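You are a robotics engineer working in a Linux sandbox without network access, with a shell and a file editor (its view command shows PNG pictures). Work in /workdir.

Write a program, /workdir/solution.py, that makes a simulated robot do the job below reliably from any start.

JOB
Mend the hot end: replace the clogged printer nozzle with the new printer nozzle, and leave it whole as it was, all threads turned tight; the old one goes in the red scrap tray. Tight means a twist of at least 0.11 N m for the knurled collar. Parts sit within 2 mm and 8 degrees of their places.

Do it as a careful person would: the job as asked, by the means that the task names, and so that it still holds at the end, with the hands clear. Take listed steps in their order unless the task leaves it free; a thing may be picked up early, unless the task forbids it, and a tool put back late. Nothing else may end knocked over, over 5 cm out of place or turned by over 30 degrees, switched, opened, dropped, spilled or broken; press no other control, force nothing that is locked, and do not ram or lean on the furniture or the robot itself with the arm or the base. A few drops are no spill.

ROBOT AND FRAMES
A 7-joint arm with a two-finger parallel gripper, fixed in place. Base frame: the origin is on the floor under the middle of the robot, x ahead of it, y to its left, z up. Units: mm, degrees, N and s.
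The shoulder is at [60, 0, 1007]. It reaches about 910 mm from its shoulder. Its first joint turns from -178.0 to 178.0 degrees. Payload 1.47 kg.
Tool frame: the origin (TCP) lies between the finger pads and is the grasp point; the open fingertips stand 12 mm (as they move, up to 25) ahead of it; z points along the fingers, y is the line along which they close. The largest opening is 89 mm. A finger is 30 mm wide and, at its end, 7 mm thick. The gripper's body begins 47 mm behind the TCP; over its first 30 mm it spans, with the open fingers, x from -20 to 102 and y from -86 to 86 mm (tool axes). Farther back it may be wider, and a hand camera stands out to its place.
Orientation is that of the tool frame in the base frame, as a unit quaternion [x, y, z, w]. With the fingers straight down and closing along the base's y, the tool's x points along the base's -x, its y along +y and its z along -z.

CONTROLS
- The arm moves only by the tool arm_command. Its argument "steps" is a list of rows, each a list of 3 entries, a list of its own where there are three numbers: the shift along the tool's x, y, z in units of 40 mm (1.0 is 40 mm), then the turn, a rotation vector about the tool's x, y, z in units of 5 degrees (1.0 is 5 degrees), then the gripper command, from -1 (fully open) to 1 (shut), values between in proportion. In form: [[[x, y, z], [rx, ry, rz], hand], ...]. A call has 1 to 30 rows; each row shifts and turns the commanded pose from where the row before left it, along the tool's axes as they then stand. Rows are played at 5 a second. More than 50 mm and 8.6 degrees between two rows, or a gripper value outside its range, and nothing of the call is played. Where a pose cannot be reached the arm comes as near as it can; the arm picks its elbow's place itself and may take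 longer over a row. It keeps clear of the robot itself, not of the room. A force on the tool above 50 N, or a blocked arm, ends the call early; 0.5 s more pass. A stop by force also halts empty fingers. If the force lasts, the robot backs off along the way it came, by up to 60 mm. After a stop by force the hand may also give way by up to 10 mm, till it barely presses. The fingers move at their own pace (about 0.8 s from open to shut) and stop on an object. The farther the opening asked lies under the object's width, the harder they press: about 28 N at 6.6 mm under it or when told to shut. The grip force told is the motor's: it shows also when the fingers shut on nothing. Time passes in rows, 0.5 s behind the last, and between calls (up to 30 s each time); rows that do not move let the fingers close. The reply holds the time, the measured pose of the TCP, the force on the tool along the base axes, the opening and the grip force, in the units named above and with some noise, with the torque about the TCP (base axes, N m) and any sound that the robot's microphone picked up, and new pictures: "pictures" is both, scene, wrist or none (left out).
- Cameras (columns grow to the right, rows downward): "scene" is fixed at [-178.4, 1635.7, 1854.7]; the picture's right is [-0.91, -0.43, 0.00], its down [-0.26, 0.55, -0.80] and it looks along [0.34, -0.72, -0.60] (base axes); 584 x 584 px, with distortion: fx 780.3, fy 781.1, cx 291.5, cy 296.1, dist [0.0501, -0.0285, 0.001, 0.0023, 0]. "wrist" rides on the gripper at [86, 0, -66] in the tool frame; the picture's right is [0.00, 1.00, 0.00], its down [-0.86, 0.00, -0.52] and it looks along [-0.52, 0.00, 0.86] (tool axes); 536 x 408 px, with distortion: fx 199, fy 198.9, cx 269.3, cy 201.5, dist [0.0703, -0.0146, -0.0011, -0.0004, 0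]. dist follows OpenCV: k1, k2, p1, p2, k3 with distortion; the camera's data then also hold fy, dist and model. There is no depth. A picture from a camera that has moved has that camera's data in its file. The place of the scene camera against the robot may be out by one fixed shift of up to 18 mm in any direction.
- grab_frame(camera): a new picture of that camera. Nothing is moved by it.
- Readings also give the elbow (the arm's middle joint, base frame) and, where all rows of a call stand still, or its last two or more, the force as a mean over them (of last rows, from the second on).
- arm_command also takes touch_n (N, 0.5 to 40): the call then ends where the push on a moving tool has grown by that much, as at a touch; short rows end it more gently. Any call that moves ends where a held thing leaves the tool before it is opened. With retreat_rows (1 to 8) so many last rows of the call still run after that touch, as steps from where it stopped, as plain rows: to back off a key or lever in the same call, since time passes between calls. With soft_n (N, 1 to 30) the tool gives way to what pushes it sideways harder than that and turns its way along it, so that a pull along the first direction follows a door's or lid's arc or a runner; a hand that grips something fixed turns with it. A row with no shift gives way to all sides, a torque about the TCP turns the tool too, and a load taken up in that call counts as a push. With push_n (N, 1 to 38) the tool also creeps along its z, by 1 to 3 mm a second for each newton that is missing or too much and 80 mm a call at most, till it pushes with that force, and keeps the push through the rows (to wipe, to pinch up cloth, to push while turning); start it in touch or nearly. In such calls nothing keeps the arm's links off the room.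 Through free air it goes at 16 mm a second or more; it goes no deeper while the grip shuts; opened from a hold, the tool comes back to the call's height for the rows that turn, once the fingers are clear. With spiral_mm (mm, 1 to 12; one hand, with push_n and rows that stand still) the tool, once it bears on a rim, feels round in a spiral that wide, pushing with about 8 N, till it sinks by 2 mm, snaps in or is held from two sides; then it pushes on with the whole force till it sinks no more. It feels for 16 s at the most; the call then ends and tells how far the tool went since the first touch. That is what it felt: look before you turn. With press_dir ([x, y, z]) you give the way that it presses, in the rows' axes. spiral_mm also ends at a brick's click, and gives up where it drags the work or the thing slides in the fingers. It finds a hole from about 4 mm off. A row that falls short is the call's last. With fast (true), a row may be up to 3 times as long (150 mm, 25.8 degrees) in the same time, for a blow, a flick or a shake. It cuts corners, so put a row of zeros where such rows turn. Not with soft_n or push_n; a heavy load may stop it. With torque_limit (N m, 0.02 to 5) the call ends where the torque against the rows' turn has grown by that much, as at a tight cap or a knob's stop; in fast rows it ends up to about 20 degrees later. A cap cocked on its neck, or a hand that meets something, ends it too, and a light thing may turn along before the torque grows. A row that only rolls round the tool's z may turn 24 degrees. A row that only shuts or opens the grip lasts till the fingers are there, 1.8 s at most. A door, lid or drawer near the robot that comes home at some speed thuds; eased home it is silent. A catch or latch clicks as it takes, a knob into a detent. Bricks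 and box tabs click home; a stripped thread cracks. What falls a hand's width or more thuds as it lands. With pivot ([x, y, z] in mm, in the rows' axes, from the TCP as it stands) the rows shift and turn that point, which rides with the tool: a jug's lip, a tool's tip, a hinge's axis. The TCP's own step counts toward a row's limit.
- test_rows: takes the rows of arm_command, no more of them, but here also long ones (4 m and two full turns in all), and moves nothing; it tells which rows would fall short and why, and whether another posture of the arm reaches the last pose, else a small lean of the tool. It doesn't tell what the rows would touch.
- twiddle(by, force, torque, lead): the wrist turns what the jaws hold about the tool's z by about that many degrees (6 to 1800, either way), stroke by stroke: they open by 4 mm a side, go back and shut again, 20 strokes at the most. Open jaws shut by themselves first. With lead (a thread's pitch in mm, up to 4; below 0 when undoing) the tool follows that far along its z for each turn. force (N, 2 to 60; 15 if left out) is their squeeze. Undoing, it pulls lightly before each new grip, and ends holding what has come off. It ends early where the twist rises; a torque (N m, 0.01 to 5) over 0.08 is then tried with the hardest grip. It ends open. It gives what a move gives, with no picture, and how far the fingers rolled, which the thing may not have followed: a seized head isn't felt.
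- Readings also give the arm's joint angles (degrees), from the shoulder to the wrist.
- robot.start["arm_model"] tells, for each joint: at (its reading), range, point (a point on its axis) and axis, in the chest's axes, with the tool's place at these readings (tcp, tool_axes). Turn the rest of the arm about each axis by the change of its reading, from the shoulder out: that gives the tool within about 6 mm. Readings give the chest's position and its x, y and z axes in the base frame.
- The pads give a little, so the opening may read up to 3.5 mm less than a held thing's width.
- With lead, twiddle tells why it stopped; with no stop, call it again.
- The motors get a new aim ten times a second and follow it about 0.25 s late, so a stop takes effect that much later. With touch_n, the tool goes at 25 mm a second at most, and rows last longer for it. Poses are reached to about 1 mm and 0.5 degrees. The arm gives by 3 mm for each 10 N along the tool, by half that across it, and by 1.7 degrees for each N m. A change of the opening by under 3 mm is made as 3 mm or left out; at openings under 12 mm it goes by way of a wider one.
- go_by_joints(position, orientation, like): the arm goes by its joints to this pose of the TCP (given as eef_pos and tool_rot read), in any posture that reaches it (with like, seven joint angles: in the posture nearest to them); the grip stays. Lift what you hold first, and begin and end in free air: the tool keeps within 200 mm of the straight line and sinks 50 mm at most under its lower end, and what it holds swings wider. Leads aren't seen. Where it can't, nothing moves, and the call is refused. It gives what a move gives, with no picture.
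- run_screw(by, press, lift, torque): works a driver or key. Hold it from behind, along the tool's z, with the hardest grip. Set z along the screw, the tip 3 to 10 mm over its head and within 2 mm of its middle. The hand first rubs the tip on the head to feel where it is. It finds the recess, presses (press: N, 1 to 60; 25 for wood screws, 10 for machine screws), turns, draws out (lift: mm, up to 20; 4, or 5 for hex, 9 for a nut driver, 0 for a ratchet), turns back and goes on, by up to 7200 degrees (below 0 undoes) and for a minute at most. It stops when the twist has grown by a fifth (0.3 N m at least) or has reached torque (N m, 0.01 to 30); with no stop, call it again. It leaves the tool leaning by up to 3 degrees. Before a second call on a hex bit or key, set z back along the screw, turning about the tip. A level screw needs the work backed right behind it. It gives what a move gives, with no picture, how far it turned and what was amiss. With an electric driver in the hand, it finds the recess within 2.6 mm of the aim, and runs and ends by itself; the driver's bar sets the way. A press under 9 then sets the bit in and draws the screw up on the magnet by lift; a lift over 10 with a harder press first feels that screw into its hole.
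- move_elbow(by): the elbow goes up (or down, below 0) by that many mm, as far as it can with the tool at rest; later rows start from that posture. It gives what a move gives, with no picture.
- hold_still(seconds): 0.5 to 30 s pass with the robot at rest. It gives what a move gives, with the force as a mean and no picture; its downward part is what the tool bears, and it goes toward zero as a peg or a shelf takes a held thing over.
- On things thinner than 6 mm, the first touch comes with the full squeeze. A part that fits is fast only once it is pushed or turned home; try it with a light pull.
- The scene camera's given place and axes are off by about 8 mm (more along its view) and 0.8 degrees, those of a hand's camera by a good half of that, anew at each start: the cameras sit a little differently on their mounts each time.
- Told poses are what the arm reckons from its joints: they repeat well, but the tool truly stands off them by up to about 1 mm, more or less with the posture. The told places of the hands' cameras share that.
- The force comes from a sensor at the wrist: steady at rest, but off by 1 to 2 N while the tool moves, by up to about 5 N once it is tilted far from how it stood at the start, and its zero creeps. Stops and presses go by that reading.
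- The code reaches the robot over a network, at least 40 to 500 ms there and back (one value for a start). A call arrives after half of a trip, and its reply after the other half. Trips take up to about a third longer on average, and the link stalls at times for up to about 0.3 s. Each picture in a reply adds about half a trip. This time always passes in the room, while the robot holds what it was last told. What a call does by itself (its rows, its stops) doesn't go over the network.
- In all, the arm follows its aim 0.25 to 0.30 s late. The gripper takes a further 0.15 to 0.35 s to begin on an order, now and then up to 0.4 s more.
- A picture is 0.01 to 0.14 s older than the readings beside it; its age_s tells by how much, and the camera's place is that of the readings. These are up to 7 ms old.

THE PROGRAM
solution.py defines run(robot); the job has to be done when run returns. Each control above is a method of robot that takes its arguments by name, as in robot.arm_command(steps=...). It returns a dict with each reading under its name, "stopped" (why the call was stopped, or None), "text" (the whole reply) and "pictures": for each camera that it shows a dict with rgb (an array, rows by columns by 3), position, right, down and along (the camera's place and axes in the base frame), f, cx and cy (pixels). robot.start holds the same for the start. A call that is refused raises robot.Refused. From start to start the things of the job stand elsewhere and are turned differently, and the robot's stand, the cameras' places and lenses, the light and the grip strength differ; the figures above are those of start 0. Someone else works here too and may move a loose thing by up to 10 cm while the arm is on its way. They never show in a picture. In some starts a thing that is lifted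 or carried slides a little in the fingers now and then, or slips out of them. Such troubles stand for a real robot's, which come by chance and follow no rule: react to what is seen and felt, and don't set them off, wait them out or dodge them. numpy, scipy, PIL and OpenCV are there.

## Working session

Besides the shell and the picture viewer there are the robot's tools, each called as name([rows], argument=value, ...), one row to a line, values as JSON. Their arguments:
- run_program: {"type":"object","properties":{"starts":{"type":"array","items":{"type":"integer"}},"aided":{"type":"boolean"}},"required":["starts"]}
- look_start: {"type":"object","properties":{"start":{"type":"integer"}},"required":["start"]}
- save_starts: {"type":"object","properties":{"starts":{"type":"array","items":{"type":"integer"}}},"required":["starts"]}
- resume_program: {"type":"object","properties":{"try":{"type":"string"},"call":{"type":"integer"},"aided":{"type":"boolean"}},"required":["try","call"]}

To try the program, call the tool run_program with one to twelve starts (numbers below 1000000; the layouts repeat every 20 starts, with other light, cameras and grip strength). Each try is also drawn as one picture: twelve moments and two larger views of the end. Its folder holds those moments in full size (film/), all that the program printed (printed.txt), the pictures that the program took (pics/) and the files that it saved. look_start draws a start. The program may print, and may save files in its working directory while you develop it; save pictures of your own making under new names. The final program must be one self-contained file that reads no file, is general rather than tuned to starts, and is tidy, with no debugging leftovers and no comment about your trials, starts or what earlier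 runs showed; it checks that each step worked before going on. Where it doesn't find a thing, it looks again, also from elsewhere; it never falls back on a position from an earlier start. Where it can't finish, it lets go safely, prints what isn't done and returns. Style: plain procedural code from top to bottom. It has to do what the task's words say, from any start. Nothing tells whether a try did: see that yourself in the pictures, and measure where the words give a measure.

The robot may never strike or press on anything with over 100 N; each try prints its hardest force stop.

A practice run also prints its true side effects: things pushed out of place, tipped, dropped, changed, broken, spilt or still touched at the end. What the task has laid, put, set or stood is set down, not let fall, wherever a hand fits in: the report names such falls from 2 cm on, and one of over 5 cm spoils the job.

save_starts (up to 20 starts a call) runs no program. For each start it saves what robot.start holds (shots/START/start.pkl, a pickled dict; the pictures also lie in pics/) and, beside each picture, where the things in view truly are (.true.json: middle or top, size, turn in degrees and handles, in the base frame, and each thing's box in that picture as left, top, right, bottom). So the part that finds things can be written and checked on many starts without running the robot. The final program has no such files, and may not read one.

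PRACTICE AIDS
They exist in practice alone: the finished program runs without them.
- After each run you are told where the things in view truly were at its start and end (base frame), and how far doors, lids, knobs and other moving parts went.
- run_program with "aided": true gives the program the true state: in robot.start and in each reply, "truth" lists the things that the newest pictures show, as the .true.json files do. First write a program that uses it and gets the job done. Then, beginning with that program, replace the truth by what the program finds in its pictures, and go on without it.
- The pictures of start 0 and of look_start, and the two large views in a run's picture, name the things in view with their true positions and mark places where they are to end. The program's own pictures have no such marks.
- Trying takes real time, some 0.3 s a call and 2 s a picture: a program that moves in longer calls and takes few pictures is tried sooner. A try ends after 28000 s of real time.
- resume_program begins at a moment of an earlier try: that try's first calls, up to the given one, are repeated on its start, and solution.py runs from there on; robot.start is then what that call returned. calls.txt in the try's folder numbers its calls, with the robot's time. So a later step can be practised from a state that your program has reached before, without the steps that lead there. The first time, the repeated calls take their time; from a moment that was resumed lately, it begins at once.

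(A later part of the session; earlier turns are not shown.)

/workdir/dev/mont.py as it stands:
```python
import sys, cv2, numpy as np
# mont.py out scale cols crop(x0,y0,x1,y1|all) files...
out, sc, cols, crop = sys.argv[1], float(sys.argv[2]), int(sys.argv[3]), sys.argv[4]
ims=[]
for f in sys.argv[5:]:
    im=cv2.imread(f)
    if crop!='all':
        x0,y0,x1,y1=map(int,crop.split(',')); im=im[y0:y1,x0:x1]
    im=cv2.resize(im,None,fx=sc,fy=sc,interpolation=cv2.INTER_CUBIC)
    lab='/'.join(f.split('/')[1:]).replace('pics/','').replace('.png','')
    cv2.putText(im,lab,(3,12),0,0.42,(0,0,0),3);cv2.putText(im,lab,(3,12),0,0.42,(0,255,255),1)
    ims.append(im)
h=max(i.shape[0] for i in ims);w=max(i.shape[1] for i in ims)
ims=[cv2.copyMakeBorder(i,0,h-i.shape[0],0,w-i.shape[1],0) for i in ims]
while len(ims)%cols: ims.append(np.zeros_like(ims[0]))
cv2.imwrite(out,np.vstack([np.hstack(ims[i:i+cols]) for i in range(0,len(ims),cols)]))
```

run_program(starts=[3], aided=true)

```text
start 3: the program ran to its end; ended at 90 s after 75 calls; force stops 0; side effects: none; picture: runs/004_start3/film.png
truly, at the start (base frame, mm): new printer nozzle middle [506.0, 177.0, 756.0], turned 8.0 degrees; blue silicone sock middle [460.0, 300.0, 791.0], turned -90.0 degrees; orange cooling duct middle [460.0, 300.0, 798.0], turned -90.0 degrees; clogged printer nozzle middle [460.0, 300.0, 793.0], turned -90.0 degrees; red scrap tray top [351.0, 134.0, 734.0], turned -126.0 degrees; red scrap tray middle [351.0, 134.0, 741.0], turned -126.0 degrees; nozzle stand middle [470.0, 560.0, 748.0], turned -90.0 degrees
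truly, at the end (base frame, mm): new printer nozzle middle [506.0, 177.0, 756.0], turned 8.0 degrees; blue silicone sock middle [339.0, 420.0, 744.0], turned -96.0 degrees; knurled collar middle [460.0, 300.0, 796.0], turned -89.0 degrees; orange cooling duct middle [341.0, 301.0, 748.0], turned -90.0 degrees; clogged printer nozzle middle [460.0, 300.0, 793.0], turned -90.0 degrees; red scrap tray top [351.0, 134.0, 734.0], turned -126.0 degrees; red scrap tray middle [351.0, 134.0, 741.0], turned -126.0 degrees; nozzle stand middle [470.0, 560.0, 748.0], turned -90.0 degrees; control unit leaflet middle [681.0, 115.0, 863.0], turned 90.0 degrees; hot end leaflet middle [700.0, 528.0, 850.0], turned -92.0 degrees; power supply middle [890.0, 300.0, 758.0], turned 90.0 degrees; stepper driver middle [859.0, 116.0, 749.0], turned 90.0 degrees
3 F [0.1, 0.1, -0.1] T [0.0, 0.02, 0.0] gap 59.9 0.1 stop None t 77.7
move [420 300 880] err [-1.3 -0.8  0. ] 0.43 F [0.1, 0.5, -0.1] T [-0.07, 0.02, 0.0] gap 59.9 0.1 stop None t 80.9
move [420 300 830] err [ 0.1  0.9 -0.8] 0.31 F [1.3, 1.1, -0.7] T [-0.14, 0.1, -0.08] gap 59.9 0.0 stop None t 82.5
move [460 300 880] err [ 0.5 -0.8 -0.1] 0.46 F [-0.1, 0.2, -0.2] T [-0.03, 0.01, -0.01] gap 59.9 0.1 stop None t 84.3
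move [460 300 840] err [-0.8  0.5 -0.4] 0.32 F [0.9, 0.4, 0.5] T [-0.05, 0.13, -0.02] gap 59.9 0.0 stop None t 85.3
move [460 300 880] err [ 0.6 -0.4  1. ] 0.28 F [-0.3, -0.3, -0.6] T [0.05, -0.04, -0.01] gap 59.7 0.0 stop None t 86.3
move [460 300 880] err [-0.3 -0.4 -0.4] 0.26 F [0.1, 0.1, 0.0] T [-0.01, 0.01, -0.01] gap 59.9 0.0 stop None t 89.5
move [460 300 840] err [-0.1  0.8 -0.2] 0.18 F [0.1, 0.0, 0.5] T [0.01, 0.02, -0.01] gap 59.9 0.0 stop None t 90.4
[{'name': 'new printer nozzle', 'centre': [506.0, 177.0, 756.0], 'size': [16.0, 16.0, 53.0], 'yaw': 8.0, 'tilt': 0, 'foot_top_z': [730.0, 783.0]}, {'name': 'blue silicone sock', 'centre': [339.0, 420.0, 744.0], 'size': [36.0, 36.0, 29.0], 'yaw': -96.0, 'tilt': 0, 'foot_top_z': [730.0, 759.0]}, {'name': 'knurled collar', 'centre': [460.0, 300.0, 796.0], 'size': [28.0, 28.0, 13.0], 'yaw': -89.0, 'tilt': 0, 'foot_top_z': [789.0, 802.0]}, {'name': 'orange cooling duct', 'centre': [341.0, 301.0, 748.0], 'size': [77.0, 48.0, 35.0], 'yaw': -90.0, 'tilt': 0, 'foot_top_z': [730.0, 765.0]}, {'name': 'clogged printer nozzle', 'centre': [460.0, 300.0, 793.0], 'size': [16.0, 16.0, 53.0], 'yaw': -90.0, 'tilt': 0, 'foot_top_z': [766.0, 819.0]}, {'name': 'red scrap tray', 'centre': [351.0, 134.0, 741.0], 'size': [100.0, 80.0, 22.0], 'yaw': -126.0, 'tilt': 0, 'foot_top_z': [730.0, 752.0]}, {'name': 'nozzle stand', 'centre': [470.0, 560.0, 748.0], 'size': [110.0, 64.0, 36.0], 'yaw': -90.0, 'tilt': 0, 'foot_top_z': [730.0, 766.0]}, {'name': 'control unit leaflet', 'centre': [681.0, 115.0, 863.0], 'size': [420.0, 193.0, 265.0], 'yaw': 90.0, 'tilt': 0, 'foot_top_z': [730.0, 995.0]}, {'name': 'hot end leaflet', 'centre': [700.0, 528.0, 850.0], 'size': [360.0, 178.0, 239.0], 'yaw': -92.0, 'tilt': 0, 'foot_top_z': [730.0, 969.0]}, {'name':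 'power supply', 'centre': [890.0, 300.0, 758.0], 'size': [215.0, 115.0, 56.0], 'yaw': 90.0, 'tilt': 0, 'foot_top_z': [730.0, 786.0]}, {'name': 'stepper driver', 'centre': [859.0, 116.0, 749.0], 'size': [15.0, 20.0, 22.0], 'yaw': 90.0, 'tilt': 0, 'foot_top_z': [738.0, 760.0]}]
```

```bash
cd /workdir; cut -c1-210 runs/004_start3/printed.txt | grep -v "^chest\|^elbow\|^\[{" | head -105; ls runs/004_start3/pics/*wrist.png | tr '\n' ' '
```

```text
move [460 300 900] err [-0.7  0.4  0.4] 0.46 F [0.0, -0.1, 0.0] T [0.02, 0.0, 0.0] gap 88.8 0.1 stop None t 3.2
rel [0, 0, 0] [460.0, 299.6, 899.8] [0.708, 0.706, -0.002, -0.002] F [0.1, 0.1, -0.2] T [-0.01, 0.01, 0.0] 88.8 0.1 None 4.0 []
rel [0, 0, 0] [460.0, 299.6, 899.8] [0.707, 0.707, -0.002, -0.002] F [-0.2, 0.2, -0.1] T [-0.03, -0.03, 0.0] 88.8 0.0 None 4.7 []
rel [0, 0, 0] [460.0, 299.7, 899.8] [0.707, 0.707, -0.002, -0.002] F [-0.1, 0.1, 0.0] T [-0.01, -0.02, 0.0] 88.8 0.0 None 5.5 []
rel [0.3, 0, 0] [460.0, 299.6, 899.8] [0.707, 0.707, -0.002, -0.002] F [0.1, 0.0, -0.2] T [0.01, 0.01, 0.0] 88.8 0.0 None 6.3 []
rel [0.3, 0, 0] [460.0, 299.6, 899.8] [0.707, 0.707, -0.002, -0.002] F [0.1, 0.1, 0.1] T [-0.02, 0.01, 0.0] 88.8 0.0 None 7.0 []
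rel [0.3, 0, 0] [460.6, 300.6, 899.7] [0.707, 0.707, -0.002, -0.002] F [0.1, 0.1, 0.1] T [-0.02, 0.01, 0.0] 88.8 0.0 None 7.8 []
rel [0, 0, 0] [460.6, 300.5, 899.7] [0.707, 0.707, -0.002, -0.002] F [0.0, 0.1, 0.1] T [-0.01, -0.01, 0.0] 88.8 0.1 None 9.0 []
rel [0, 0, 0] [460.6, 300.6, 899.7] [0.707, 0.707, -0.002, -0.002] F [0.0, 0.2, 0.2] T [-0.03, 0.0, 0.0] 88.8 0.2 None 10.2 []
move [460 300 900] err [-0.6  1.1  0.5] 0.49 F [0.0, 0.0, -0.1] T [0.01, -0.01, 0.0] gap 88.8 0.1 stop None t 11.0
move [460 300 900] err [ 0.4  0.1 -0.6] 0.33 F [0.1, 0.1, -0.2] T [-0.01, 0.02, -0.01] gap 88.8 0.1 stop None t 11.8
move [460 300 900] err [-0.6 -0.5 -0.3] 0.27 F [0.0, 0.2, -0.1] T [-0.04, -0.02, 0.0] gap 88.8 0.2 stop None t 12.6
grip 70 -> 69.9 0.1 F [0.6, 0.0, 0.6] T [0.0, 0.09, 0.0] [460.3, 300.7, 899.8] None
move [460 300 850] err [1.4 0.  0.6] 0.16 F [-0.5, -0.1, 0.0] T [0.02, -0.08, 0.0] gap 69.9 0.0 stop None t 14.9
move [460 300 823] err [-0.5  0.1 -0.3] 0.16 F [-0.2, -0.1, 0.1] T [0.01, -0.02, 0.01] gap 69.9 0.0 stop None t 16.1
move [460 300 823] err [-0.6  0.3 -0.7] 0.16 F [0.3, 0.0, -0.2] T [0.01, 0.05, 0.0] gap 69.9 0.0 stop None t 16.9
grip 38 -> 47.5 24.4 F [0.5, 0.0, 0.3] T [0.0, 0.03, 0.0] [460.6, 299.5, 823.9] None
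rel [0, 0, 1.5] [460.6, 299.5, 823.9] [0.707, 0.707, -0.001, -0.001] F [1.4, 0.7, -2.5] T [0.03, 0.01, 0.0] 47.5 24.8 None 19.4 []
rel [0, 0, 1.5] [460.6, 299.5, 823.9] [0.707, 0.707, -0.001, -0.001] F [1.5, 0.6, -5.2] T [0.08, -0.01, 0.0] 47.5 24.1 None 20.1 []
rel [0, 0, 1.5] [460.6, 299.5, 823.9] [0.707, 0.707, -0.001, -0.001] F [2.7, 2.0, -9.5] T [0.05, -0.06, 0.0] 47.5 24.0 None 20.9 []
rel [0, 0, 1.5] [460.6, 299.5, 823.9] [0.707, 0.707, -0.001, -0.001] F [3.8, 2.4, -11.4] T [0.1, -0.05, 0.0] 47.5 24.0 None 21.7 []
rel [0, 0, 1.5] [460.4, 299.7, 831.5] [0.708, 0.707, -0.001, -0.001] F [0.3, 0.5, -0.7] T [0.06, -0.01, -0.02] 47.5 24.6 None 22.4 ['heard: pop']
rel [0, 0, 1.5] [460.3, 299.7, 832.4] [0.707, 0.707, -0.001, -0.001] F [0.0, 0.0, -0.1] T [0.01, 0.01, 0.0] 47.5 24.0 None 23.2 []
rel [0, 0, 1.5] [460.5, 299.9, 834.7] [0.707, 0.707, -0.001, -0.001] F [0.2, 0.1, -0.3] T [0.0, 0.03, -0.01] 47.5 24.6 None 24.0 []
rel [0, 0, 1.5] [460.3, 299.8, 835.5] [0.707, 0.707, -0.001, -0.001] F [0.0, 0.1, -0.3] T [-0.02, 0.0, -0.01] 47.5 23.9 None 24.8 []
rel [0, 0, 1.5] [460.5, 299.9, 836.8] [0.707, 0.707, -0.001, -0.001] F [0.3, 0.3, -0.5] T [-0.04, 0.04, -0.01] 47.5 24.5 None 25.6 []
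rel [0, 0, 1.5] [460.4, 299.9, 838.9] [0.707, 0.707, -0.001, -0.001] F [-0.1, -0.3, -0.5] T [0.05, 0.0, -0.01] 47.5 24.6 None 26.3 []
rel [0, 0, 1.5] [460.2, 299.8, 839.9] [0.707, 0.707, -0.001, -0.001] F [-0.4, -0.5, -0.3] T [0.08, -0.06, -0.01] 47.5 24.3 None 27.1 []
rel [0, 0, 1.5] [460.3, 300.0, 842.0] [0.707, 0.707, -0.001, -0.001] F [0.0, -0.2, -0.3] T [0.04, -0.01, 0.0] 47.5 24.7 None 27.9 []
rel [0, 0, 1.5] [460.1, 299.6, 842.9] [0.707, 0.707, -0.001, -0.001] F [0.1, 0.1, -0.6] T [0.0, 0.01, 0.0] 47.5 24.0 None 28.6 []
rel [0, 0, 1.5] [460.0, 299.7, 844.4] [0.707, 0.707, -0.001, -0.001] F [-0.2, 0.4, -0.4] T [-0.06, -0.02, 0.0] 47.5 24.6 None 29.4 []
time: 29.4
eef_pos: [460.0, 299.7, 844.4]
tool_rot: [0.707, 0.707, -0.001, -0.001]
ft_force: [-0.2, 0.4, -0.4]
wrist_torque: [-0.06, -0.02, 0.0]
finger_gap: 47.5
grasp_force: 24.6
joint angles: [38.6, 14.9, -1.9, 119.7, 0.9, 45.6, -53.8]
joints allow a turn about the tool's z of: [270.0, -130.0]
rel [0, 0, 30] [460.3, 299.7, 875.0] [0.707, 0.707, -0.001, -0.001] F [0.0, -0.2, 0.1] T [0.03, 0.0, -0.01] 47.5 24.5 None 30.6 []
move [460 300 900] err [0.2 0.3 0.5] 0.36 F [0.2, -0.4, -0.2] T [0.07, 0.02, -0.01] gap 47.5 23.9 stop None t 31.4
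move [340 300 900] err [ 1.1 -0.5 -0.8] 0.26 F [-0.2, -0.3, -0.4] T [0.06, -0.02, 0.0] gap 47.5 24.1 stop None t 32.8
{'name': 'orange cooling duct', 'centre': [339.0, 300.0, 875.0], 'size': [77.0, 48.0, 35.0], 'yaw': -90.0, 'tilt': 1, 'foot_top_z': [856.0, 893.0]}
move [340 300 785] err [-1.6 -0.2  0.2] 0.16 F [-0.1, -0.4, 0.1] T [0.06, -0.02, 0.0] gap 47.5 24.3 stop None t 34.2
rel [0, 0, -20] [341.7, 300.6, 773.7] [0.707, 0.707, 0.001, -0.001] F [-0.1, -0.1, 1.0] T [0.0, 0.0, 0.0] 47.5 24.6 stopped in row 8: the force on the tool changed by as much as was asked; the commanded pose no
time: 36.4
eef_pos: [341.7, 300.6, 773.7]
tool_rot: [0.707, 0.707, 0.001, -0.001]
ft_force: [-0.1, -0.1, 1.0]
wrist_torque: [0.0, 0.0, 0.0]
finger_gap: 47.5
grasp_force: 24.6
joint angles: [42.3, 10.6, 4.3, 141.2, -1.6, 28.2, -42.0]
joints allow a turn about the tool's z of: [250.0, -140.0]
stopped in row 8: the force on the tool changed by as much as was asked; the commanded pose now lies on the row's line, as far along as the tool got
grip 70 -> 69.7 0.1 F [0.1, 0.1, 0.5] T [-0.02, 0.02, 0.0] [341.7, 300.6, 773.7] None
{'name': 'orange cooling duct', 'centre': [341.0, 301.0, 748.0], 'size': [77.0, 48.0, 35.0], 'yaw': -90.0, 'tilt': 0, 'foot_top_z': [730.0, 765.0]}
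move [340 300 880] err [ 0.6 -0.3 -0.2] 0.16 F [-0.3, 0.3, 0.1] T [-0.03, -0.03, 0.0] gap 69.7 0.1 stop None t 39.2
move [420 300 880] err [-0.4  0.   0.3] 0.32 F [-0.2, -0.1, 0.0] T [0.02, -0.03, -0.01] gap 69.7 0.0 stop None t 42.4
move [420 300 830] err [0.2 0.7 0. ] 0.55 F [1.6, 0.7, -0.6] T [-0.1, 0.13, -0.04] gap 69.7 0.1 stop None t 44.2
move [460 300 880] err [-0.6 -1.3 -0.3] 0.43 F [-0.1, -0.3, 0.5] T [0.05, -0.02, 0.01] gap 69.7 0.1 stop None t 46.0
move [460 300 880] err [-0.4  1.3 -0.1] 0.16 F [-0.1, 0.3, 0.0] T [-0.04, 0.0, -0.01] gap 69.7 0.0 stop None t 49.2
move [460 300 840] err [ 0.3  0.2 -0.3] 0.16 F [-0.3, -0.6, 0.3] T [0.09, -0.05, 0.0] gap 69.7 0.1 stop None t 50.3
grip 55 -> 54.8 0.1 F [0.0, 0.2, 0.1] T [-0.03, 0.0, -0.01] [459.7, 300.0, 840.2] None
move [460 300 810] err [-0.5 -0.1 -0.2] 0.36 F [-0.2, 0.0, 0.1] T [0.02, -0.02, 0.0] gap 54.8 0.1 stop None t 52.9
move [460 300 810] err [0.5 0.5 0.1] 0.23 F [-0.4, 0.4, 0.1] T [-0.06, -0.06, 0.0] gap 54.8 0.0 stop None t 53.7
grip 28 -> 35.9 22.3 F [2.4, -1.0, 0.4] T [-0.02, -0.01, -0.02] [460.0, 299.2, 809.8] None
rel [0, 0, 1.5] [460.0, 299.3, 810.0] [0.708, 0.706, -0.001, 0.001] F [2.6, -0.8, -1.0] T [-0.02, -0.04, -0.02] 35.9 22.5 None 56.4 []
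rel [0, 0, 1.5] [459.9, 299.8, 812.0] [0.708, 0.706, -0.001, 0.001] F [2.7, -0.4, -1.4] T [-0.06, -0.04, -0.01] 35.9 21.9 None 57.2 []
rel [0, 0, 1.5] [460.2, 299.6, 813.4] [0.708, 0.706, -0.001, 0.001] F [0.9, -0.7, -1.2] T [0.03, -0.01, 0.0] 35.9 22.5 None 58.0 []
rel [0, 0, 1.5] [460.0, 299.6, 815.6] [0.708, 0.706, -0.001, 0.001] F [0.1, -0.7, -0.3] T [0.02, -0.02, -0.01] 35.9 22.0 None 58.8 []
rel [0, 0, 1.5] [460.1, 299.7, 817.5] [0.708, 0.706, -0.001, 0.001] F [0.1, -0.3, -0.2] T [0.02, -0.01, 0.0] 35.9 21.6 None 59.5 []
rel [0, 0, 1.5] [460.0, 299.5, 818.8] [0.708, 0.706, -0.001, 0.001] F [0.4, -0.4, -0.3] T [0.05, 0.05, 0.0] 35.9 22.1 None 60.3 []
rel [0, 0, 1.5] [459.8, 299.6, 819.8] [0.708, 0.706, -0.001, 0.001] F [0.3, -0.2, -0.2] T [0.03, 0.04, -0.01] 35.9 22.1 None 61.1 []
rel [0, 0, 1.5] [460.1, 299.7, 822.2] [0.708, 0.706, -0.001, 0.001] F [0.2, -0.3, -0.2] T [0.03, 0.02, -0.01] 35.9 22.2 None 61.9 []
rel [0, 0, 1.5] [460.1, 299.7, 823.2] [0.708, 0.706, -0.001, 0.001] F [0.1, -0.4, -0.5] T [0.04, 0.02, -0.01] 35.9 21.9 None 62.6 []
rel [0, 0, 1.5] [460.0, 299.6, 825.3] [0.708, 0.706, -0.001, 0.001] F [0.3, 0.2, 0.1] T [-0.03, 0.05, -0.01] 35.9 22.1 None 63.4 []
rel [0, 0, 1.5] [460.2, 299.7, 826.4] [0.708, 0.706, -0.001, 0.001] F [0.1, 0.3, -0.1] T [-0.04, 0.01, -0.01] 35.9 21.9 None 64.2 []
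rel [0, 0, 1.5] [460.3, 299.7, 827.4] [0.708, 0.706, -0.001, 0.001] F [0.1, 0.3, -0.1] T [-0.06, 0.02, -0.01] 35.9 22.3 None 65.0 []
rel [0, 0, 1.5] [460.0, 299.6, 829.4] [0.708, 0.706, -0.001, 0.001] F [0.2, 0.0, -0.4] T [0.0, 0.03, -0.01] 35.9 22.1 None 65.7 []
rel [0, 0, 1.5] [459.8, 299.6, 830.3] [0.708, 0.706, -0.001, 0.001] F [0.4, 0.2, -0.2] T [-0.03, 0.07, -0.01] 35.9 22.4 None 66.5 []
rel [0, 0, 30] [459.8, 299.8, 861.0] [0.708, 0.706, -0.001, 0.001] F [0.2, 0.0, 0.1] T [0.0, 0.04, -0.01] 35.9 22.1 None 67.8 []
move [460 300 900] err [0.7 0.4 0.1] 0.23 F [-0.4, 0.2, 0.1] T [-0.04, -0.04, 0.0] gap 35.9 22.3 stop None t 69.0
move [340 420 900] err [ 0.3 -0.4  0.1] 0.36 F [-0.2, -0.4, -0.2] T [0.08, -0.03, 0.0] gap 35.6 21.8 stop None t 70.9
move [340 420 775] err [-1.1  0.6 -0.4] 0.2 F [-0.1, -0.3, 0.2] T [0.05, -0.01, 0.0] gap 35.6 21.9 stop None t 72.5
rel [0, 0, -20] [340.4, 419.6, 762.5] [0.708, 0.706, -0.001, -0.001] F [0.2, 0.3, 0.0] T [-0.04, 0.02, 0.0] 35.6 21.8 stopped in row 9: the force on the tool changed by as much as was asked; the commanded pose 
grip 60 -> 59.9 0.1 F [0.4, 0.3, 0.3] T [-0.05, 0.05, 0.0] [340.4, 419.6, 762.4] None
move [340 420 880] err [0.8 0.8 0.2] 0.3 F [0.1, 0.1, -0.1] T [0.0, 0.02, 0.0] gap 59.9 0.1 stop None t 77.7
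move [420 300 880] err [-1.3 -0.8  0. ] 0.43 F [0.1, 0.5, -0.1] T [-0.07, 0.02, 0.0] gap 59.9 0.1 stop None t 80.9
move [420 300 830] err [ 0.1  0.9 -0.8] 0.31 F [1.3, 1.1, -0.7] T [-0.14, 0.1, -0.08] gap 59.9 0.0 stop None t 82.5
move [460 300 880] err [ 0.5 -0.8 -0.1] 0.46 F [-0.1, 0.2, -0.2] T [-0.03, 0.01, -0.01] gap 59.9 0.1 stop None t 84.3
move [460 300 840] err [-0.8  0.5 -0.4] 0.32 F [0.9, 0.4, 0.5] T [-0.05, 0.13, -0.02] gap 59.9 0.0 stop None t 85.3
move [460 300 880] err [ 0.6 -0.4  1. ] 0.28 F [-0.3, -0.3, -0.6] T [0.05, -0.04, -0.01] gap 59.7 0.0 stop None t 86.3
move [460 300 880] err [-0.3 -0.4 -0.4] 0.26 F [0.1, 0.1, 0.0] T [-0.01, 0.01, -0.01] gap 59.9 0.0 stop None t 89.5
move [460 300 840] err [-0.1  0.8 -0.2] 0.18 F [0.1, 0.0, 0.5] T [0.01, 0.02, -0.01] gap 59.9 0.0 stop None t 90.4
runs/004_start3/pics/000_wrist.png runs/004_start3/pics/016_wrist.png runs/004_start3/pics/019_wrist.png runs/004_start3/pics/020_wrist.png runs/004_start3/pics/037_wrist.png runs/004_start3/pics/038_wrist.png runs/004_start3/pics/039_wrist.png runs/004_start3/pics/042_wrist.png runs/004_start3/pics/043_wrist.png runs/004_start3/pics/044_wrist.png runs/004_start3/pics/046_wrist.png runs/004_start3/pics/047_wrist.png runs/004_start3/pics/051_wrist.png runs/004_start3/pics/055_wrist.png runs/004_start3/pics/056_wrist.png runs/004_start3/pics/074_wrist.png runs/004_start3/pics/075_wrist.png runs/004_start3/pics/076_wrist.png runs/004_start3/pics/079_wrist.png runs/004_start3/pics/080_wrist.png runs/004_start3/pics/081_wrist.png runs/004_start3/pics/083_wrist.png runs/004_start3/pics/084_wrist.png runs/004_start3/pics/087_wrist.png runs/004_start3/pics/091_wrist.png 
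```

```bash
cd /workdir; P=runs/004_start3/pics; python3 dev/mont.py dev/m.png 2.6 3 160,130,380,350 $P/020_wrist.png $P/038_wrist.png $P/047_wrist.png $P/051_wrist.png $P/056_wrist.png $P/075_wrist.png $P/084_wrist.png $P/087_wrist.png $P/091_wrist.png
```

```text
(no output)
```

View /workdir/dev/m.png

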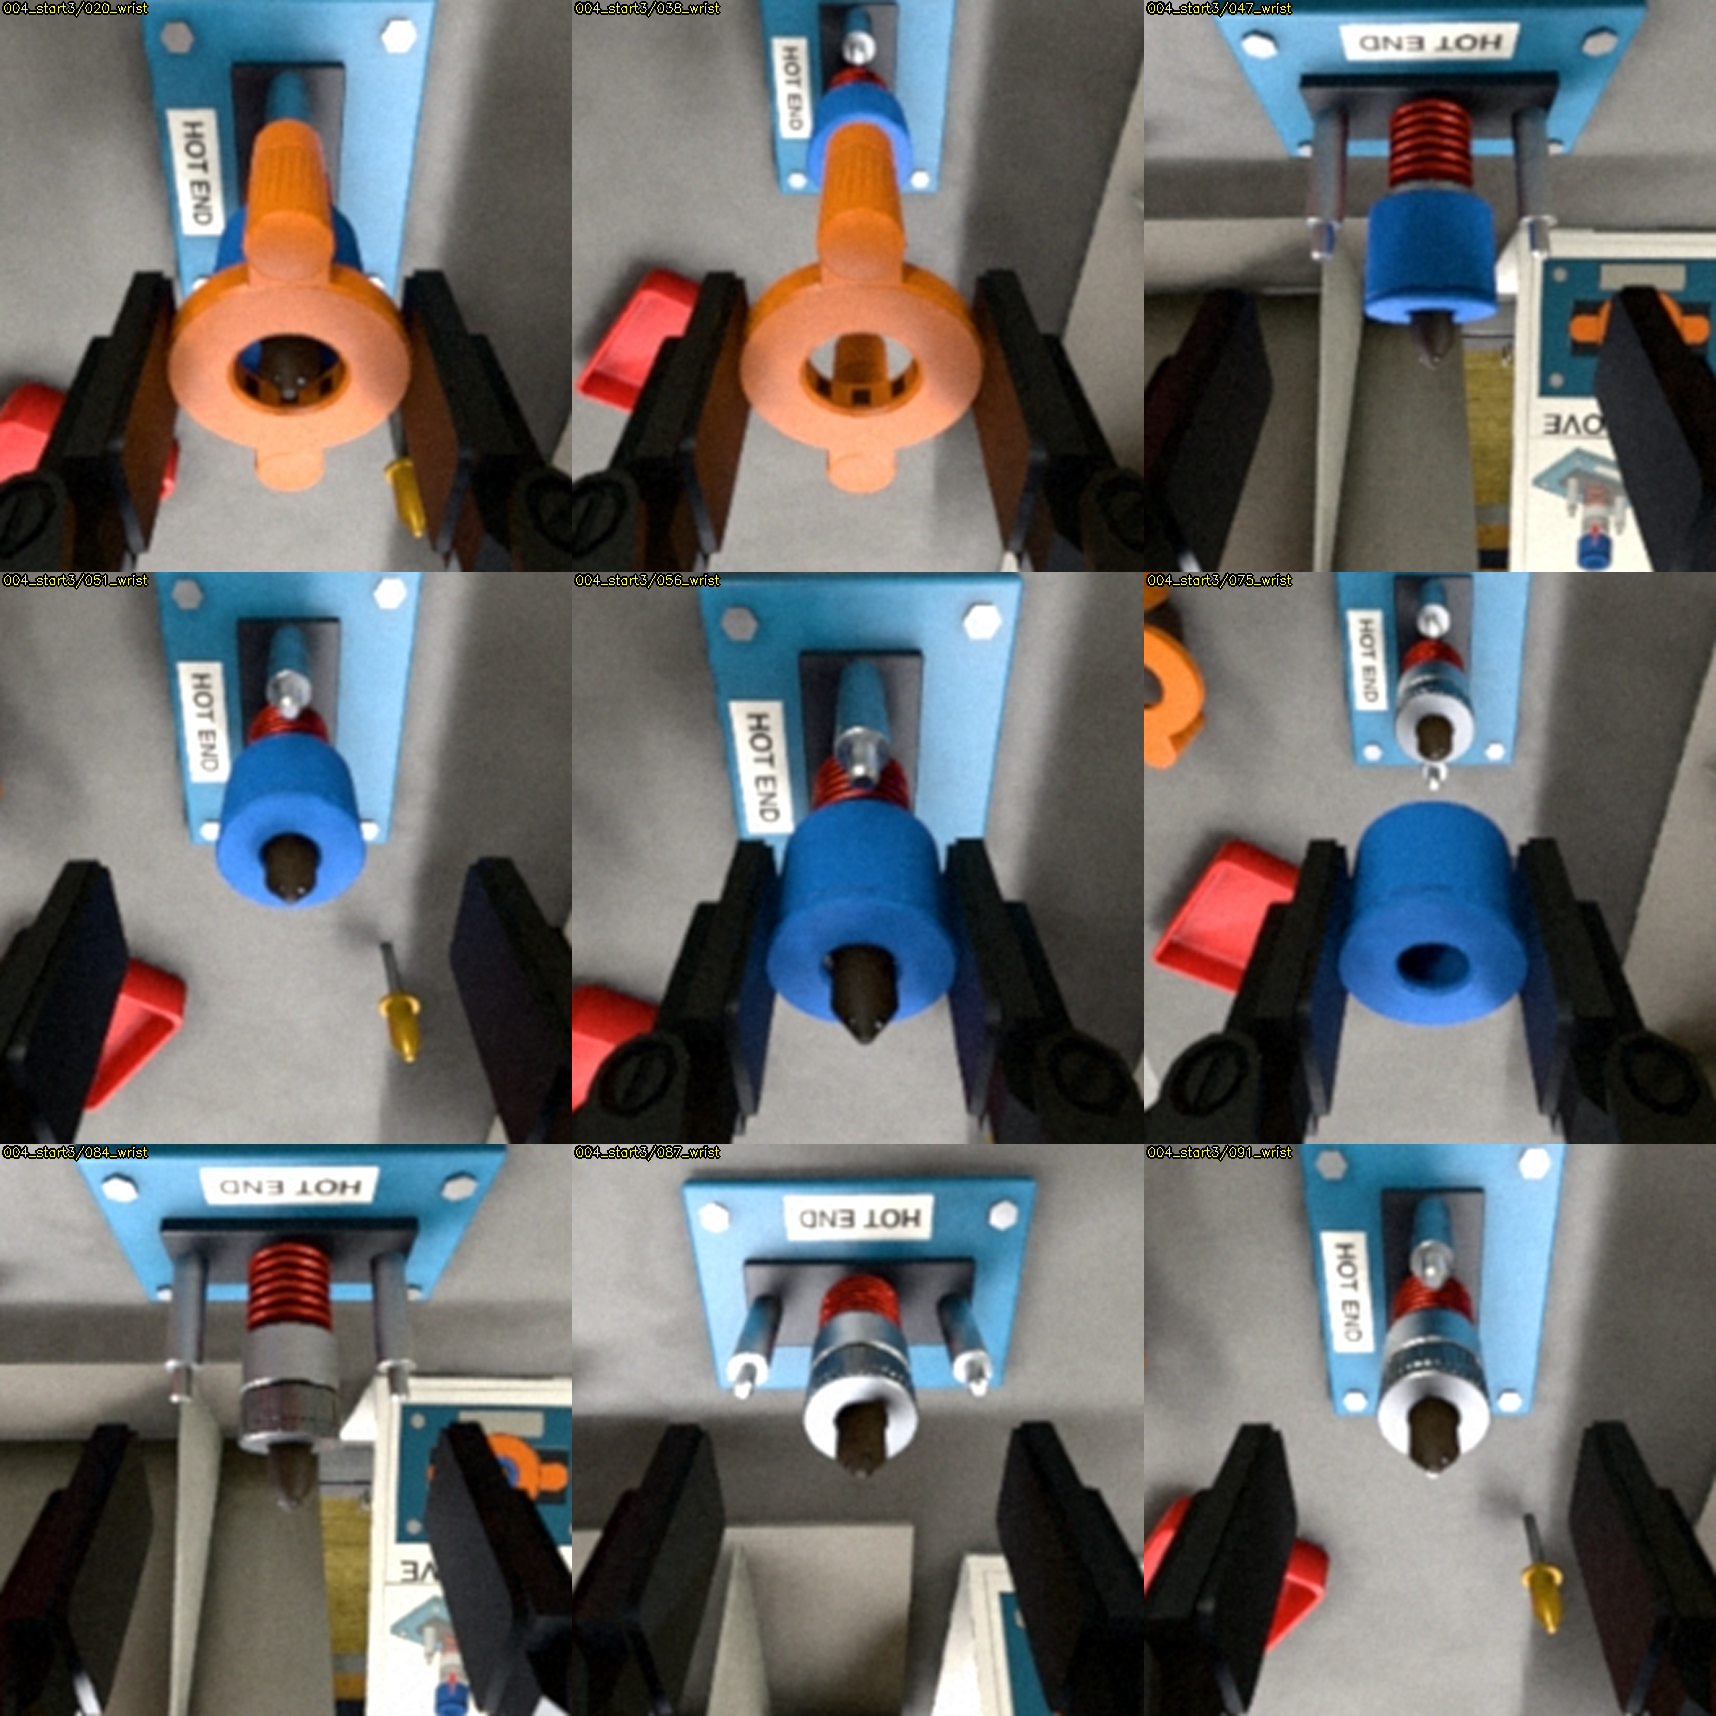

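```bash
cd /workdir; cat > dev/base.py <<'E'
import numpy as np, cv2
from scipy.spatial.transform import Rotation as Rot

S = {}

def note(r, sync=False):
    S['mp'] = np.array(r['eef_pos'], float)
    S['mR'] = Rot.from_quat(r['tool_rot']).as_matrix()
    if sync or r['stopped'] or 'p' not in S:
        S['p'], S['R'] = S['mp'].copy(), S['mR'].copy()
    S['r'] = r
    return r

def extra(r):
    keys=('time','eef_pos','tool_rot','ft_force','wrist_torque','finger_gap','grasp_force','joint angles','elbow','chest','joints allow','pictures')
    return [l for l in r['text'].split('\n') if not l.startswith(keys)]

def log(tag, r):
    R=Rot.from_quat(r['tool_rot']).as_matrix()
    print(tag, r['eef_pos'], 'hd %.1f'%np.degrees(np.arctan2(-R[1,0],-R[0,0])), 'F', r['ft_force'], 'T', r['wrist_torque'], 'gap', r['finger_gap'], r['grasp_force'], 't', r['time'], *extra(r))
    return r

def down(yaw, tilt=0.0):
    R0 = np.array([[-1,0,0],[0,1,0],[0,0,-1.]])
    return Rot.from_euler('z', yaw, degrees=True).as_matrix() @ R0 @ Rot.from_euler('y', tilt, degrees=True).as_matrix()

def hand(gap):
    return float(np.clip(1 - 2*gap/89.0, -1, 1))

def rows_to(p, R, step=30.0, turn=7.0):
    p0, R0, g = S['p'], S['R'], S['g']
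    d = np.asarray(p, float) - p0
    rv = Rot.from_matrix(R0.T @ R).as_rotvec()
    n = max(1, int(np.ceil(max(np.linalg.norm(d)/step, np.degrees(np.linalg.norm(rv))/turn))))
    rows = []
    for i in range(n):
        Ri = R0 @ Rot.from_rotvec(rv*i/n).as_matrix()
        rows.append([(Ri.T @ d/n/40).tolist(), (np.degrees(rv)/n/5).tolist(), g])
    return rows

def move(robot, p, R=None, step=30.0, turn=7.0, pictures='none', **kw):
    R = S['R'] if R is None else R
    rows = rows_to(p, R, step, turn)
    S['p'], S['R'] = np.array(p, float), R
    while rows:
        part, rows = rows[:30], rows[30:]
        r = note(robot.arm_command(steps=part, pictures=('none' if rows else pictures), **kw))
        if r['stopped']: break
    return log('move %s'%np.round(p,1), r)

def rel(robot, d, **kw):
    return move(robot, S['p']+d, **kw)

def grip(robot, gap, pictures='none'):
    S['g'] = hand(gap)
    return log('grip %s'%gap, note(robot.arm_command(steps=[[[0,0,0],[0,0,0],S['g']]], pictures=pictures)))

def truth(r, *names):
    for t in r['truth']:
        if any(n in t['name'] for n in names) and 'centre' in t: print('   TRUE',t['name'],t['centre'],t['yaw'],t['tilt'],t['foot_top_z'])
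E
cat > dev/e3.py <<'E'
def run(robot):
    r = note(robot.start); S['g'] = hand(60)
    R=down(-90)
    grip(robot,40)
    move(robot,[460,300,817.5],R,step=8,pictures='wrist')
    for i in range(8):
        r=log('tw',note(robot.twiddle(by=-180,force=30,torque=0.5,lead=-1.5),True))
        r=robot.grab_frame(camera='wrist')
        truth(r,'collar','clogged')
        if r.get('finger_gap',99)<29: pass
        if S['r']['finger_gap']<29: break
    print(r.keys())
E
cat dev/base.py dev/e3.py > solution.py
```

```text
(no output)
```

resume_program(try="004_start3", call=75, aided=true)

```text
start 3: the program ran to its end; ended at 232 s after 14 calls; force stops 0; side effects: he collar is still touched; picture: runs/005_start3/film.png
truly, at the start (base frame, mm): new printer nozzle middle [506.0, 177.0, 756.0], turned 8.0 degrees; blue silicone sock middle [460.0, 300.0, 791.0], turned -90.0 degrees; orange cooling duct middle [460.0, 300.0, 798.0], turned -90.0 degrees; clogged printer nozzle middle [460.0, 300.0, 793.0], turned -90.0 degrees; red scrap tray top [351.0, 134.0, 734.0], turned -126.0 degrees; red scrap tray middle [351.0, 134.0, 741.0], turned -126.0 degrees; nozzle stand middle [470.0, 560.0, 748.0], turned -90.0 degrees
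truly, at the end (base frame, mm): blue silicone sock middle [339.0, 420.0, 744.0], turned -96.0 degrees; knurled collar middle [460.0, 300.0, 804.0], turned -89.0 degrees; orange cooling duct middle [341.0, 301.0, 748.0], turned -90.0 degrees; clogged printer nozzle middle [460.0, 300.0, 793.0], turned -90.0 degrees; red scrap tray top [351.0, 134.0, 734.0], turned -126.0 degrees; red scrap tray middle [351.0, 134.0, 741.0], turned -126.0 degrees; nozzle stand middle [470.0, 560.0, 748.0], turned -90.0 degrees; control unit leaflet middle [681.0, 115.0, 863.0], turned 90.0 degrees; hot end leaflet middle [700.0, 528.0, 850.0], turned -92.0 degrees; power supply middle [890.0, 300.0, 758.0], turned 90.0 degrees; stepper driver middle [859.0, 116.0, 749.0], turned 90.0 degrees
grip 40 [460.1, 299.3, 839.9] hd -89.8 F [-0.1, -0.1, 0.5] T [0.02, -0.02, -0.01] gap 40.0 0.0 t 91.8 mean force: [0.03, -0.06, 0.39]
move [460.  300.  817.5] [460.1, 300.6, 817.3] hd -89.8 F [0.2, -0.1, -0.4] T [0.03, 0.02, 0.0] gap 40.0 0.0 t 93.0
tw [460.7, 299.4, 818.5] hd -89.8 F [0.2, -0.2, 0.0] T [0.03, 0.03, 0.0] gap 42.1 0.1 t 116.5 mean force: [0.12, -0.15, -0.07] fingers rolled: -180.0 strokes: 3
   TRUE knurled collar [460.0, 300.0, 796.0] 91.0 0 [790.0, 803.0]
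   TRUE clogged printer nozzle [460.0, 300.0, 793.0] -90.0 0 [766.0, 819.0]
tw [460.5, 299.6, 818.5] hd -89.8 F [0.0, 0.0, 0.4] T [0.01, -0.01, -0.01] gap 42.1 0.1 t 139.6 mean force: [0.07, -0.05, 0.25] fingers rolled: -180.0 strokes: 3
   TRUE knurled collar [460.0, 300.0, 797.0] -89.0 0 [790.0, 803.0]
   TRUE clogged printer nozzle [460.0, 300.0, 793.0] -90.0 0 [766.0, 819.0]
tw [460.5, 299.5, 818.6] hd -89.6 F [0.1, 0.0, 0.4] T [0.0, 0.01, -0.01] gap 42.1 0.0 t 163.4 mean force: [0.12, -0.23, 0.21] fingers rolled: -180.0 strokes: 3
   TRUE knurled collar [460.0, 300.0, 797.0] 91.0 0 [791.0, 804.0]
   TRUE clogged printer nozzle [460.0, 300.0, 793.0] -90.0 0 [766.0, 819.0]
tw [460.4, 299.5, 819.1] hd -89.6 F [0.2, 0.5, -0.2] T [-0.08, 0.02, -0.01] gap 42.1 0.1 t 187.0 mean force: [0.14, 0.35, -0.1] fingers rolled: -180.0 strokes: 3
   TRUE knurled collar [460.0, 300.0, 798.0] -89.0 0 [791.0, 804.0]
   TRUE clogged printer nozzle [460.0, 300.0, 793.0] -90.0 0 [766.0, 819.0]
tw [460.4, 299.7, 819.3] hd -89.5 F [0.5, 0.1, -0.1] T [0.0, 0.08, 0.0] gap 42.1 0.1 t 210.8 mean force: [0.34, -0.23, -0.07] fingers rolled: -180.0 strokes: 3
   TRUE knurled collar [460.0, 300.0, 798.0] 91.0 0 [792.0, 805.0]
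   TRUE clogged printer nozzle [460.0, 300.0, 793.0] -90.0 0 [766.0, 819.0]
tw [459.9, 299.0, 824.4] hd -89.2 F [0.1, -0.1, -0.6] T [0.02, 0.01, -0.01] gap 28.1 28.3 t 232.2 fingers rolled: -180.0 strokes: 3 stopped: it has come off its thread and is still held
   TRUE knurled collar [460.0, 300.0, 804.0] -89.0 0 [797.0, 810.0]
   TRUE clogged printer nozzle [460.0, 300.0, 793.0] -90.0 0 [766.0, 819.0]
dict_keys(['stopped', 'text', 'taken', 'truth', 'pictures'])
```

```bash
cd /workdir; cat > dev/e4.py <<'E'
def run(robot):
    r = note(robot.start) if 'eef_pos' in robot.start else None
    S['g'] = hand(20)
    if r is None: log('hs',note(robot.hold_still(seconds=0.5)))
    R=down(-90)
    r=move(robot,[460,299.6,860],R,step=6,pictures='wrist'); truth(r,'collar','clogged')
    r=move(robot,[460,300,890],R,pictures='wrist')
    move(robot,[420,440,890])
    move(robot,[420,440,768],pictures='wrist')
    r=rel(robot,[0,0,-16],step=2,touch_n=3,pictures='wrist'); truth(r,'collar')
    grip(robot,50)
    r=move(robot,[420,440,790],R,pictures='wrist'); truth(r,'collar')
    move(robot,[420,440,880])
    move(robot, [420,300,880], down(0))
    move(robot, [420,300,830], down(0,-35), pictures='wrist')
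    move(robot, [460,300,880], down(0))
    move(robot, [460,300,880], R)
    move(robot, [460,300,840], R,pictures='wrist')
    grip(robot,30)
    move(robot, [460,300,826], R,step=5,pictures='wrist')
    grip(robot,3,pictures='wrist')
    for i in range(4): r=rel(robot,[0,0,3])
    r=move(robot,[460,300,880],step=8,pictures='wrist'); truth(r,'clogged')
    move(robot,[351,134,880])
    move(robot,[351,134,805],pictures='wrist')
    r=rel(robot,[0,0,-16],step=1,touch_n=2,pictures='wrist'); truth(r,'clogged')
    r=grip(robot,30,pictures='wrist'); truth(r,'clogged')
    r=move(robot,[351,134,880],R,pictures='wrist'); truth(r,'clogged')
    move(robot, [420,300,880], down(0))
    move(robot, [420,300,830], down(0,-35), pictures='wrist')
    move(robot, [460,300,880], down(0))
    move(robot, [460,300,830], down(0),pictures='wrist')
    move(robot, [500,300,830], down(0),pictures='wrist')
    move(robot, [500,300,880], down(0))
    move(robot, [506,177,880], down(0))
    move(robot, [506,177,820], down(0),pictures='wrist')
    move(robot, [506,177,790], down(0),step=8,pictures='wrist')
    r=grip(robot,3,pictures='wrist'); truth(r,'new')
    r=move(robot, [506,177,880], down(0),pictures='wrist'); truth(r,'new')
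    move(robot, [460,300,880], R)
    r=move(robot, [460,300,862], R,pictures='wrist'); truth(r,'new')
E
cat dev/base.py dev/e4.py > solution.py
```

```text
(no output)
```

resume_program(try="005_start3", call=88, aided=true)

```text
start 3: the program ran to its end; ended at 293 s after 39 calls; force stops 0; side effects: he nozzle is still touched; picture: runs/006_start3/film.png
truly, at the start (base frame, mm): new printer nozzle middle [506.0, 177.0, 756.0], turned 8.0 degrees; blue silicone sock middle [460.0, 300.0, 791.0], turned -90.0 degrees; orange cooling duct middle [460.0, 300.0, 798.0], turned -90.0 degrees; clogged printer nozzle middle [460.0, 300.0, 793.0], turned -90.0 degrees; red scrap tray top [351.0, 134.0, 734.0], turned -126.0 degrees; red scrap tray middle [351.0, 134.0, 741.0], turned -126.0 degrees; nozzle stand middle [470.0, 560.0, 748.0], turned -90.0 degrees
truly, at the end (base frame, mm): new printer nozzle middle [460.0, 300.0, 829.0], turned -82.0 degrees; blue silicone sock middle [339.0, 420.0, 744.0], turned -96.0 degrees; knurled collar middle [419.0, 441.0, 736.0], turned -89.0 degrees; orange cooling duct middle [341.0, 301.0, 748.0], turned -90.0 degrees; clogged printer nozzle middle [350.0, 134.0, 760.0], turned -90.0 degrees; red scrap tray top [351.0, 134.0, 734.0], turned -126.0 degrees; red scrap tray middle [351.0, 134.0, 741.0], turned -126.0 degrees; nozzle stand middle [470.0, 560.0, 748.0], turned -90.0 degrees; control unit leaflet middle [681.0, 115.0, 863.0], turned 90.0 degrees; hot end leaflet middle [700.0, 528.0, 850.0], turned -92.0 degrees; power supply middle [890.0, 300.0, 758.0], turned 90.0 degrees
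, 804.4] hd -90.0 F [0.3, 0.1, -0.3] T [-0.01, 0.05, -0.01] gap 11.9 23.4 t 267.1
move [351. 134. 789.] [350.3, 134.2, 794.2] hd -90.0 F [-0.2, 0.5, 0.2] T [-0.06, -0.02, 0.0] gap 11.9 23.5 t 270.4 stopped in row 13: the force on the tool changed by as much as was asked; the commanded pose now lies on the row's line, as far along as the tool got
   TRUE clogged printer nozzle [350.0, 134.0, 760.0] -90.0 0 [734.0, 787.0]
grip 30 [350.3, 134.2, 794.2] hd -90.0 F [-0.2, 0.3, 0.1] T [-0.03, -0.03, 0.0] gap 29.7 0.3 t 271.8 mean force: [-0.15, 0.34, -0.02]
   TRUE clogged printer nozzle [350.0, 134.0, 760.0] -90.0 0 [734.0, 787.0]
move [351 134 880] [350.8, 133.7, 880.0] hd -90.0 F [0.0, 0.4, -0.4] T [-0.06, 0.0, -0.01] gap 29.7 0.0 t 273.0
   TRUE clogged printer nozzle [350.0, 134.0, 760.0] -90.0 0 [734.0, 787.0]
move [420 300 880] [420.8, 300.1, 880.3] hd -0.0 F [-0.2, -0.2, -0.1] T [0.05, -0.04, 0.0] gap 29.7 0.0 t 276.2
move [420 300 830] [421.6, 299.4, 830.2] hd -0.6 F [1.6, 0.1, -0.9] T [-0.04, 0.12, -0.02] gap 29.7 0.0 t 277.8
move [460 300 880] [461.0, 299.2, 880.5] hd -0.1 F [0.2, 0.0, -0.1] T [0.0, 0.03, -0.01] gap 29.7 0.0 t 279.5
move [460 300 830] [461.2, 299.4, 831.1] hd -0.2 F [0.1, 0.3, 0.1] T [-0.03, 0.01, 0.0] gap 29.7 0.1 t 280.5
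move [500 300 830] [500.5, 299.6, 830.6] hd -0.1 F [-0.4, 0.6, 0.2] T [-0.09, -0.06, -0.01] gap 29.7 0.0 t 281.5
move [500 300 880] [501.1, 299.3, 880.8] hd -0.1 F [-0.1, 0.5, -0.2] T [-0.07, -0.01, -0.01] gap 29.7 0.1 t 282.7
move [506 177 880] [506.0, 176.3, 880.6] hd -0.1 F [0.0, 0.4, 0.1] T [-0.06, 0.01, -0.01] gap 29.7 0.0 t 284.2
move [506 177 820] [506.2, 176.1, 820.4] hd -0.1 F [0.0, 0.5, 0.5] T [-0.06, 0.0, 0.0] gap 29.7 0.0 t 285.2
move [506 177 790] [505.7, 176.6, 789.8] hd -0.1 F [0.0, 0.6, 0.1] T [-0.09, -0.01, 0.0] gap 29.7 0.0 t 286.6
grip 3 [505.7, 176.4, 790.0] hd -0.1 F [0.0, 0.4, -0.1] T [-0.04, -0.01, 0.0] gap 11.9 20.4 t 288.1 mean force: [-0.02, 0.36, 0.11]
   TRUE new printer nozzle [506.0, 177.0, 757.0] 8.0 1 [730.0, 783.0]
move [506 177 880] [506.0, 175.7, 880.7] hd -0.1 F [0.4, 0.2, 0.0] T [-0.03, 0.07, -0.01] gap 11.9 19.6 t 289.2
   TRUE new printer nozzle [507.0, 176.0, 847.0] 8.0 1 [820.0, 874.0]
move [460 300 880] [460.4, 299.2, 880.3] hd -90.1 F [0.0, -0.1, -0.3] T [0.03, -0.01, 0.0] gap 11.9 19.8 t 292.4
move [460 300 862] [460.9, 299.6, 862.9] hd -90.0 F [0.3, 0.0, 0.0] T [0.02, 0.03, 0.0] gap 11.9 20.1 t 293.2
   TRUE new printer nozzle [460.0, 300.0, 829.0] -82.0 1 [803.0, 856.0]
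```

```bash
cd /workdir; cut -c1-170 runs/006_start3/printed.txt | head -28; P=runs/006_start3/pics; ls $P/*wrist.png | wc -l;  python3 dev/mont.py dev/m.png 2.0 5 180,150,360,340 $(ls $P/*wrist.png | tail -20)
```

```text
move [460.  299.6 860. ] [460.3, 299.4, 860.1] hd -89.7 F [-0.1, -0.3, -0.1] T [0.04, -0.02, -0.01] gap 28.1 28.1 t 234.0
   TRUE knurled collar [460.0, 300.0, 839.0] -89.0 1 [833.0, 846.0]
   TRUE clogged printer nozzle [460.0, 300.0, 793.0] -90.0 0 [766.0, 819.0]
move [460 300 890] [460.1, 299.9, 890.4] hd -89.7 F [0.0, 0.5, 0.0] T [-0.07, -0.01, -0.01] gap 28.1 28.1 t 235.0
move [420 440 890] [419.9, 440.2, 890.2] hd -89.7 F [0.2, 0.2, -1.0] T [-0.01, 0.03, 0.0] gap 28.1 28.1 t 236.8
move [420 440 768] [420.1, 439.8, 768.1] hd -89.7 F [0.2, 0.6, -0.4] T [-0.08, 0.03, -0.01] gap 28.1 28.1 t 238.4
move [420. 440. 752.] [419.4, 440.0, 757.4] hd -89.7 F [0.2, -0.5, 0.5] T [0.03, 0.06, -0.01] gap 28.1 28.3 t 240.7 stopped in row 8: the force on the tool changed by as 
   TRUE knurled collar [419.0, 441.0, 737.0] -89.0 1 [730.0, 743.0]
grip 50 [419.4, 440.0, 757.3] hd -89.7 F [0.4, 0.0, 0.5] T [0.01, 0.06, 0.0] gap 50.0 0.1 t 242.1 mean force: [0.3, 0.04, 0.18]
move [420 440 790] [420.2, 439.4, 789.9] hd -90.2 F [0.4, 0.0, -0.3] T [0.0, 0.04, 0.0] gap 50.0 0.1 t 243.1
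   TRUE knurled collar [419.0, 441.0, 736.0] -89.0 0 [730.0, 743.0]
move [420 440 880] [420.0, 439.7, 880.5] hd -90.2 F [0.6, 0.2, 0.4] T [-0.03, 0.08, -0.02] gap 50.0 0.0 t 244.4
move [420 300 880] [419.4, 299.8, 879.9] hd -0.0 F [0.1, 0.2, -0.3] T [-0.01, 0.01, -0.01] gap 50.0 0.1 t 247.5
move [420 300 830] [419.8, 300.0, 829.8] hd -0.3 F [1.4, 1.1, 0.0] T [-0.14, 0.17, -0.09] gap 50.0 0.1 t 249.3
move [460 300 880] [460.1, 300.6, 880.7] hd -0.2 F [-0.6, -0.4, 0.8] T [0.06, -0.06, -0.01] gap 50.0 0.0 t 250.9
move [460 300 880] [460.0, 300.2, 880.6] hd -90.2 F [0.3, 0.3, 0.0] T [-0.04, 0.04, 0.0] gap 50.0 0.1 t 254.1
move [460 300 840] [460.1, 299.3, 840.0] hd -90.0 F [0.3, 0.7, 0.0] T [-0.1, 0.05, 0.0] gap 50.0 0.1 t 255.1
grip 30 [459.7, 299.3, 839.8] hd -90.0 F [0.2, 0.6, 0.5] T [-0.07, 0.03, 0.0] gap 30.0 0.0 t 256.3 mean force: [0.38, 0.53, 0.28]
move [460 300 826] [460.0, 299.6, 825.9] hd -90.0 F [0.0, 0.5, 0.1] T [-0.07, 0.0, 0.0] gap 30.0 0.1 t 257.5
grip 3 [460.1, 299.7, 826.1] hd -90.0 F [0.0, 0.0, 0.0] T [0.01, 0.0, 0.0] gap 11.9 23.4 t 258.9 mean force: [0.09, 0.2, 0.24]
move [460. 300. 829.] [460.3, 299.7, 829.3] hd -90.0 F [0.2, -0.1, -0.4] T [0.02, 0.02, -0.01] gap 11.9 23.6 t 259.7
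move [460. 300. 832.] [460.1, 299.6, 832.0] hd -90.0 F [0.1, -0.2, -0.6] T [0.03, 0.02, -0.01] gap 11.9 22.9 t 260.6
move [460. 300. 835.] [460.2, 299.7, 835.6] hd -90.0 F [0.5, -0.2, -0.6] T [0.04, 0.07, -0.01] gap 11.9 23.5 t 261.4
move [460. 300. 838.] [460.2, 299.7, 837.6] hd -90.0 F [0.0, -0.1, -0.6] T [0.02, -0.01, -0.01] gap 11.9 23.6 t 262.2
move [460 300 880] [459.9, 299.5, 880.4] hd -90.0 F [0.3, 0.2, -0.3] T [-0.03, 0.05, -0.01] gap 11.9 23.3 t 263.9
   TRUE clogged printer nozzle [460.0, 300.0, 847.0] -90.0 0 [820.0, 873.0]
move [351 134 880] [350.1, 134.5, 879.8] hd -90.0 F [0.3, 0.1, 0.3] T [-0.01, 0.04, -0.01] gap 11.9 22.7 t 265.9
move [351 134 805] [350.2, 134.1, 804.4] hd -90.0 F [0.3, 0.1, -0.3] T [-0.01, 0.05, -0.01] gap 11.9 23.4 t 267.1
22
```

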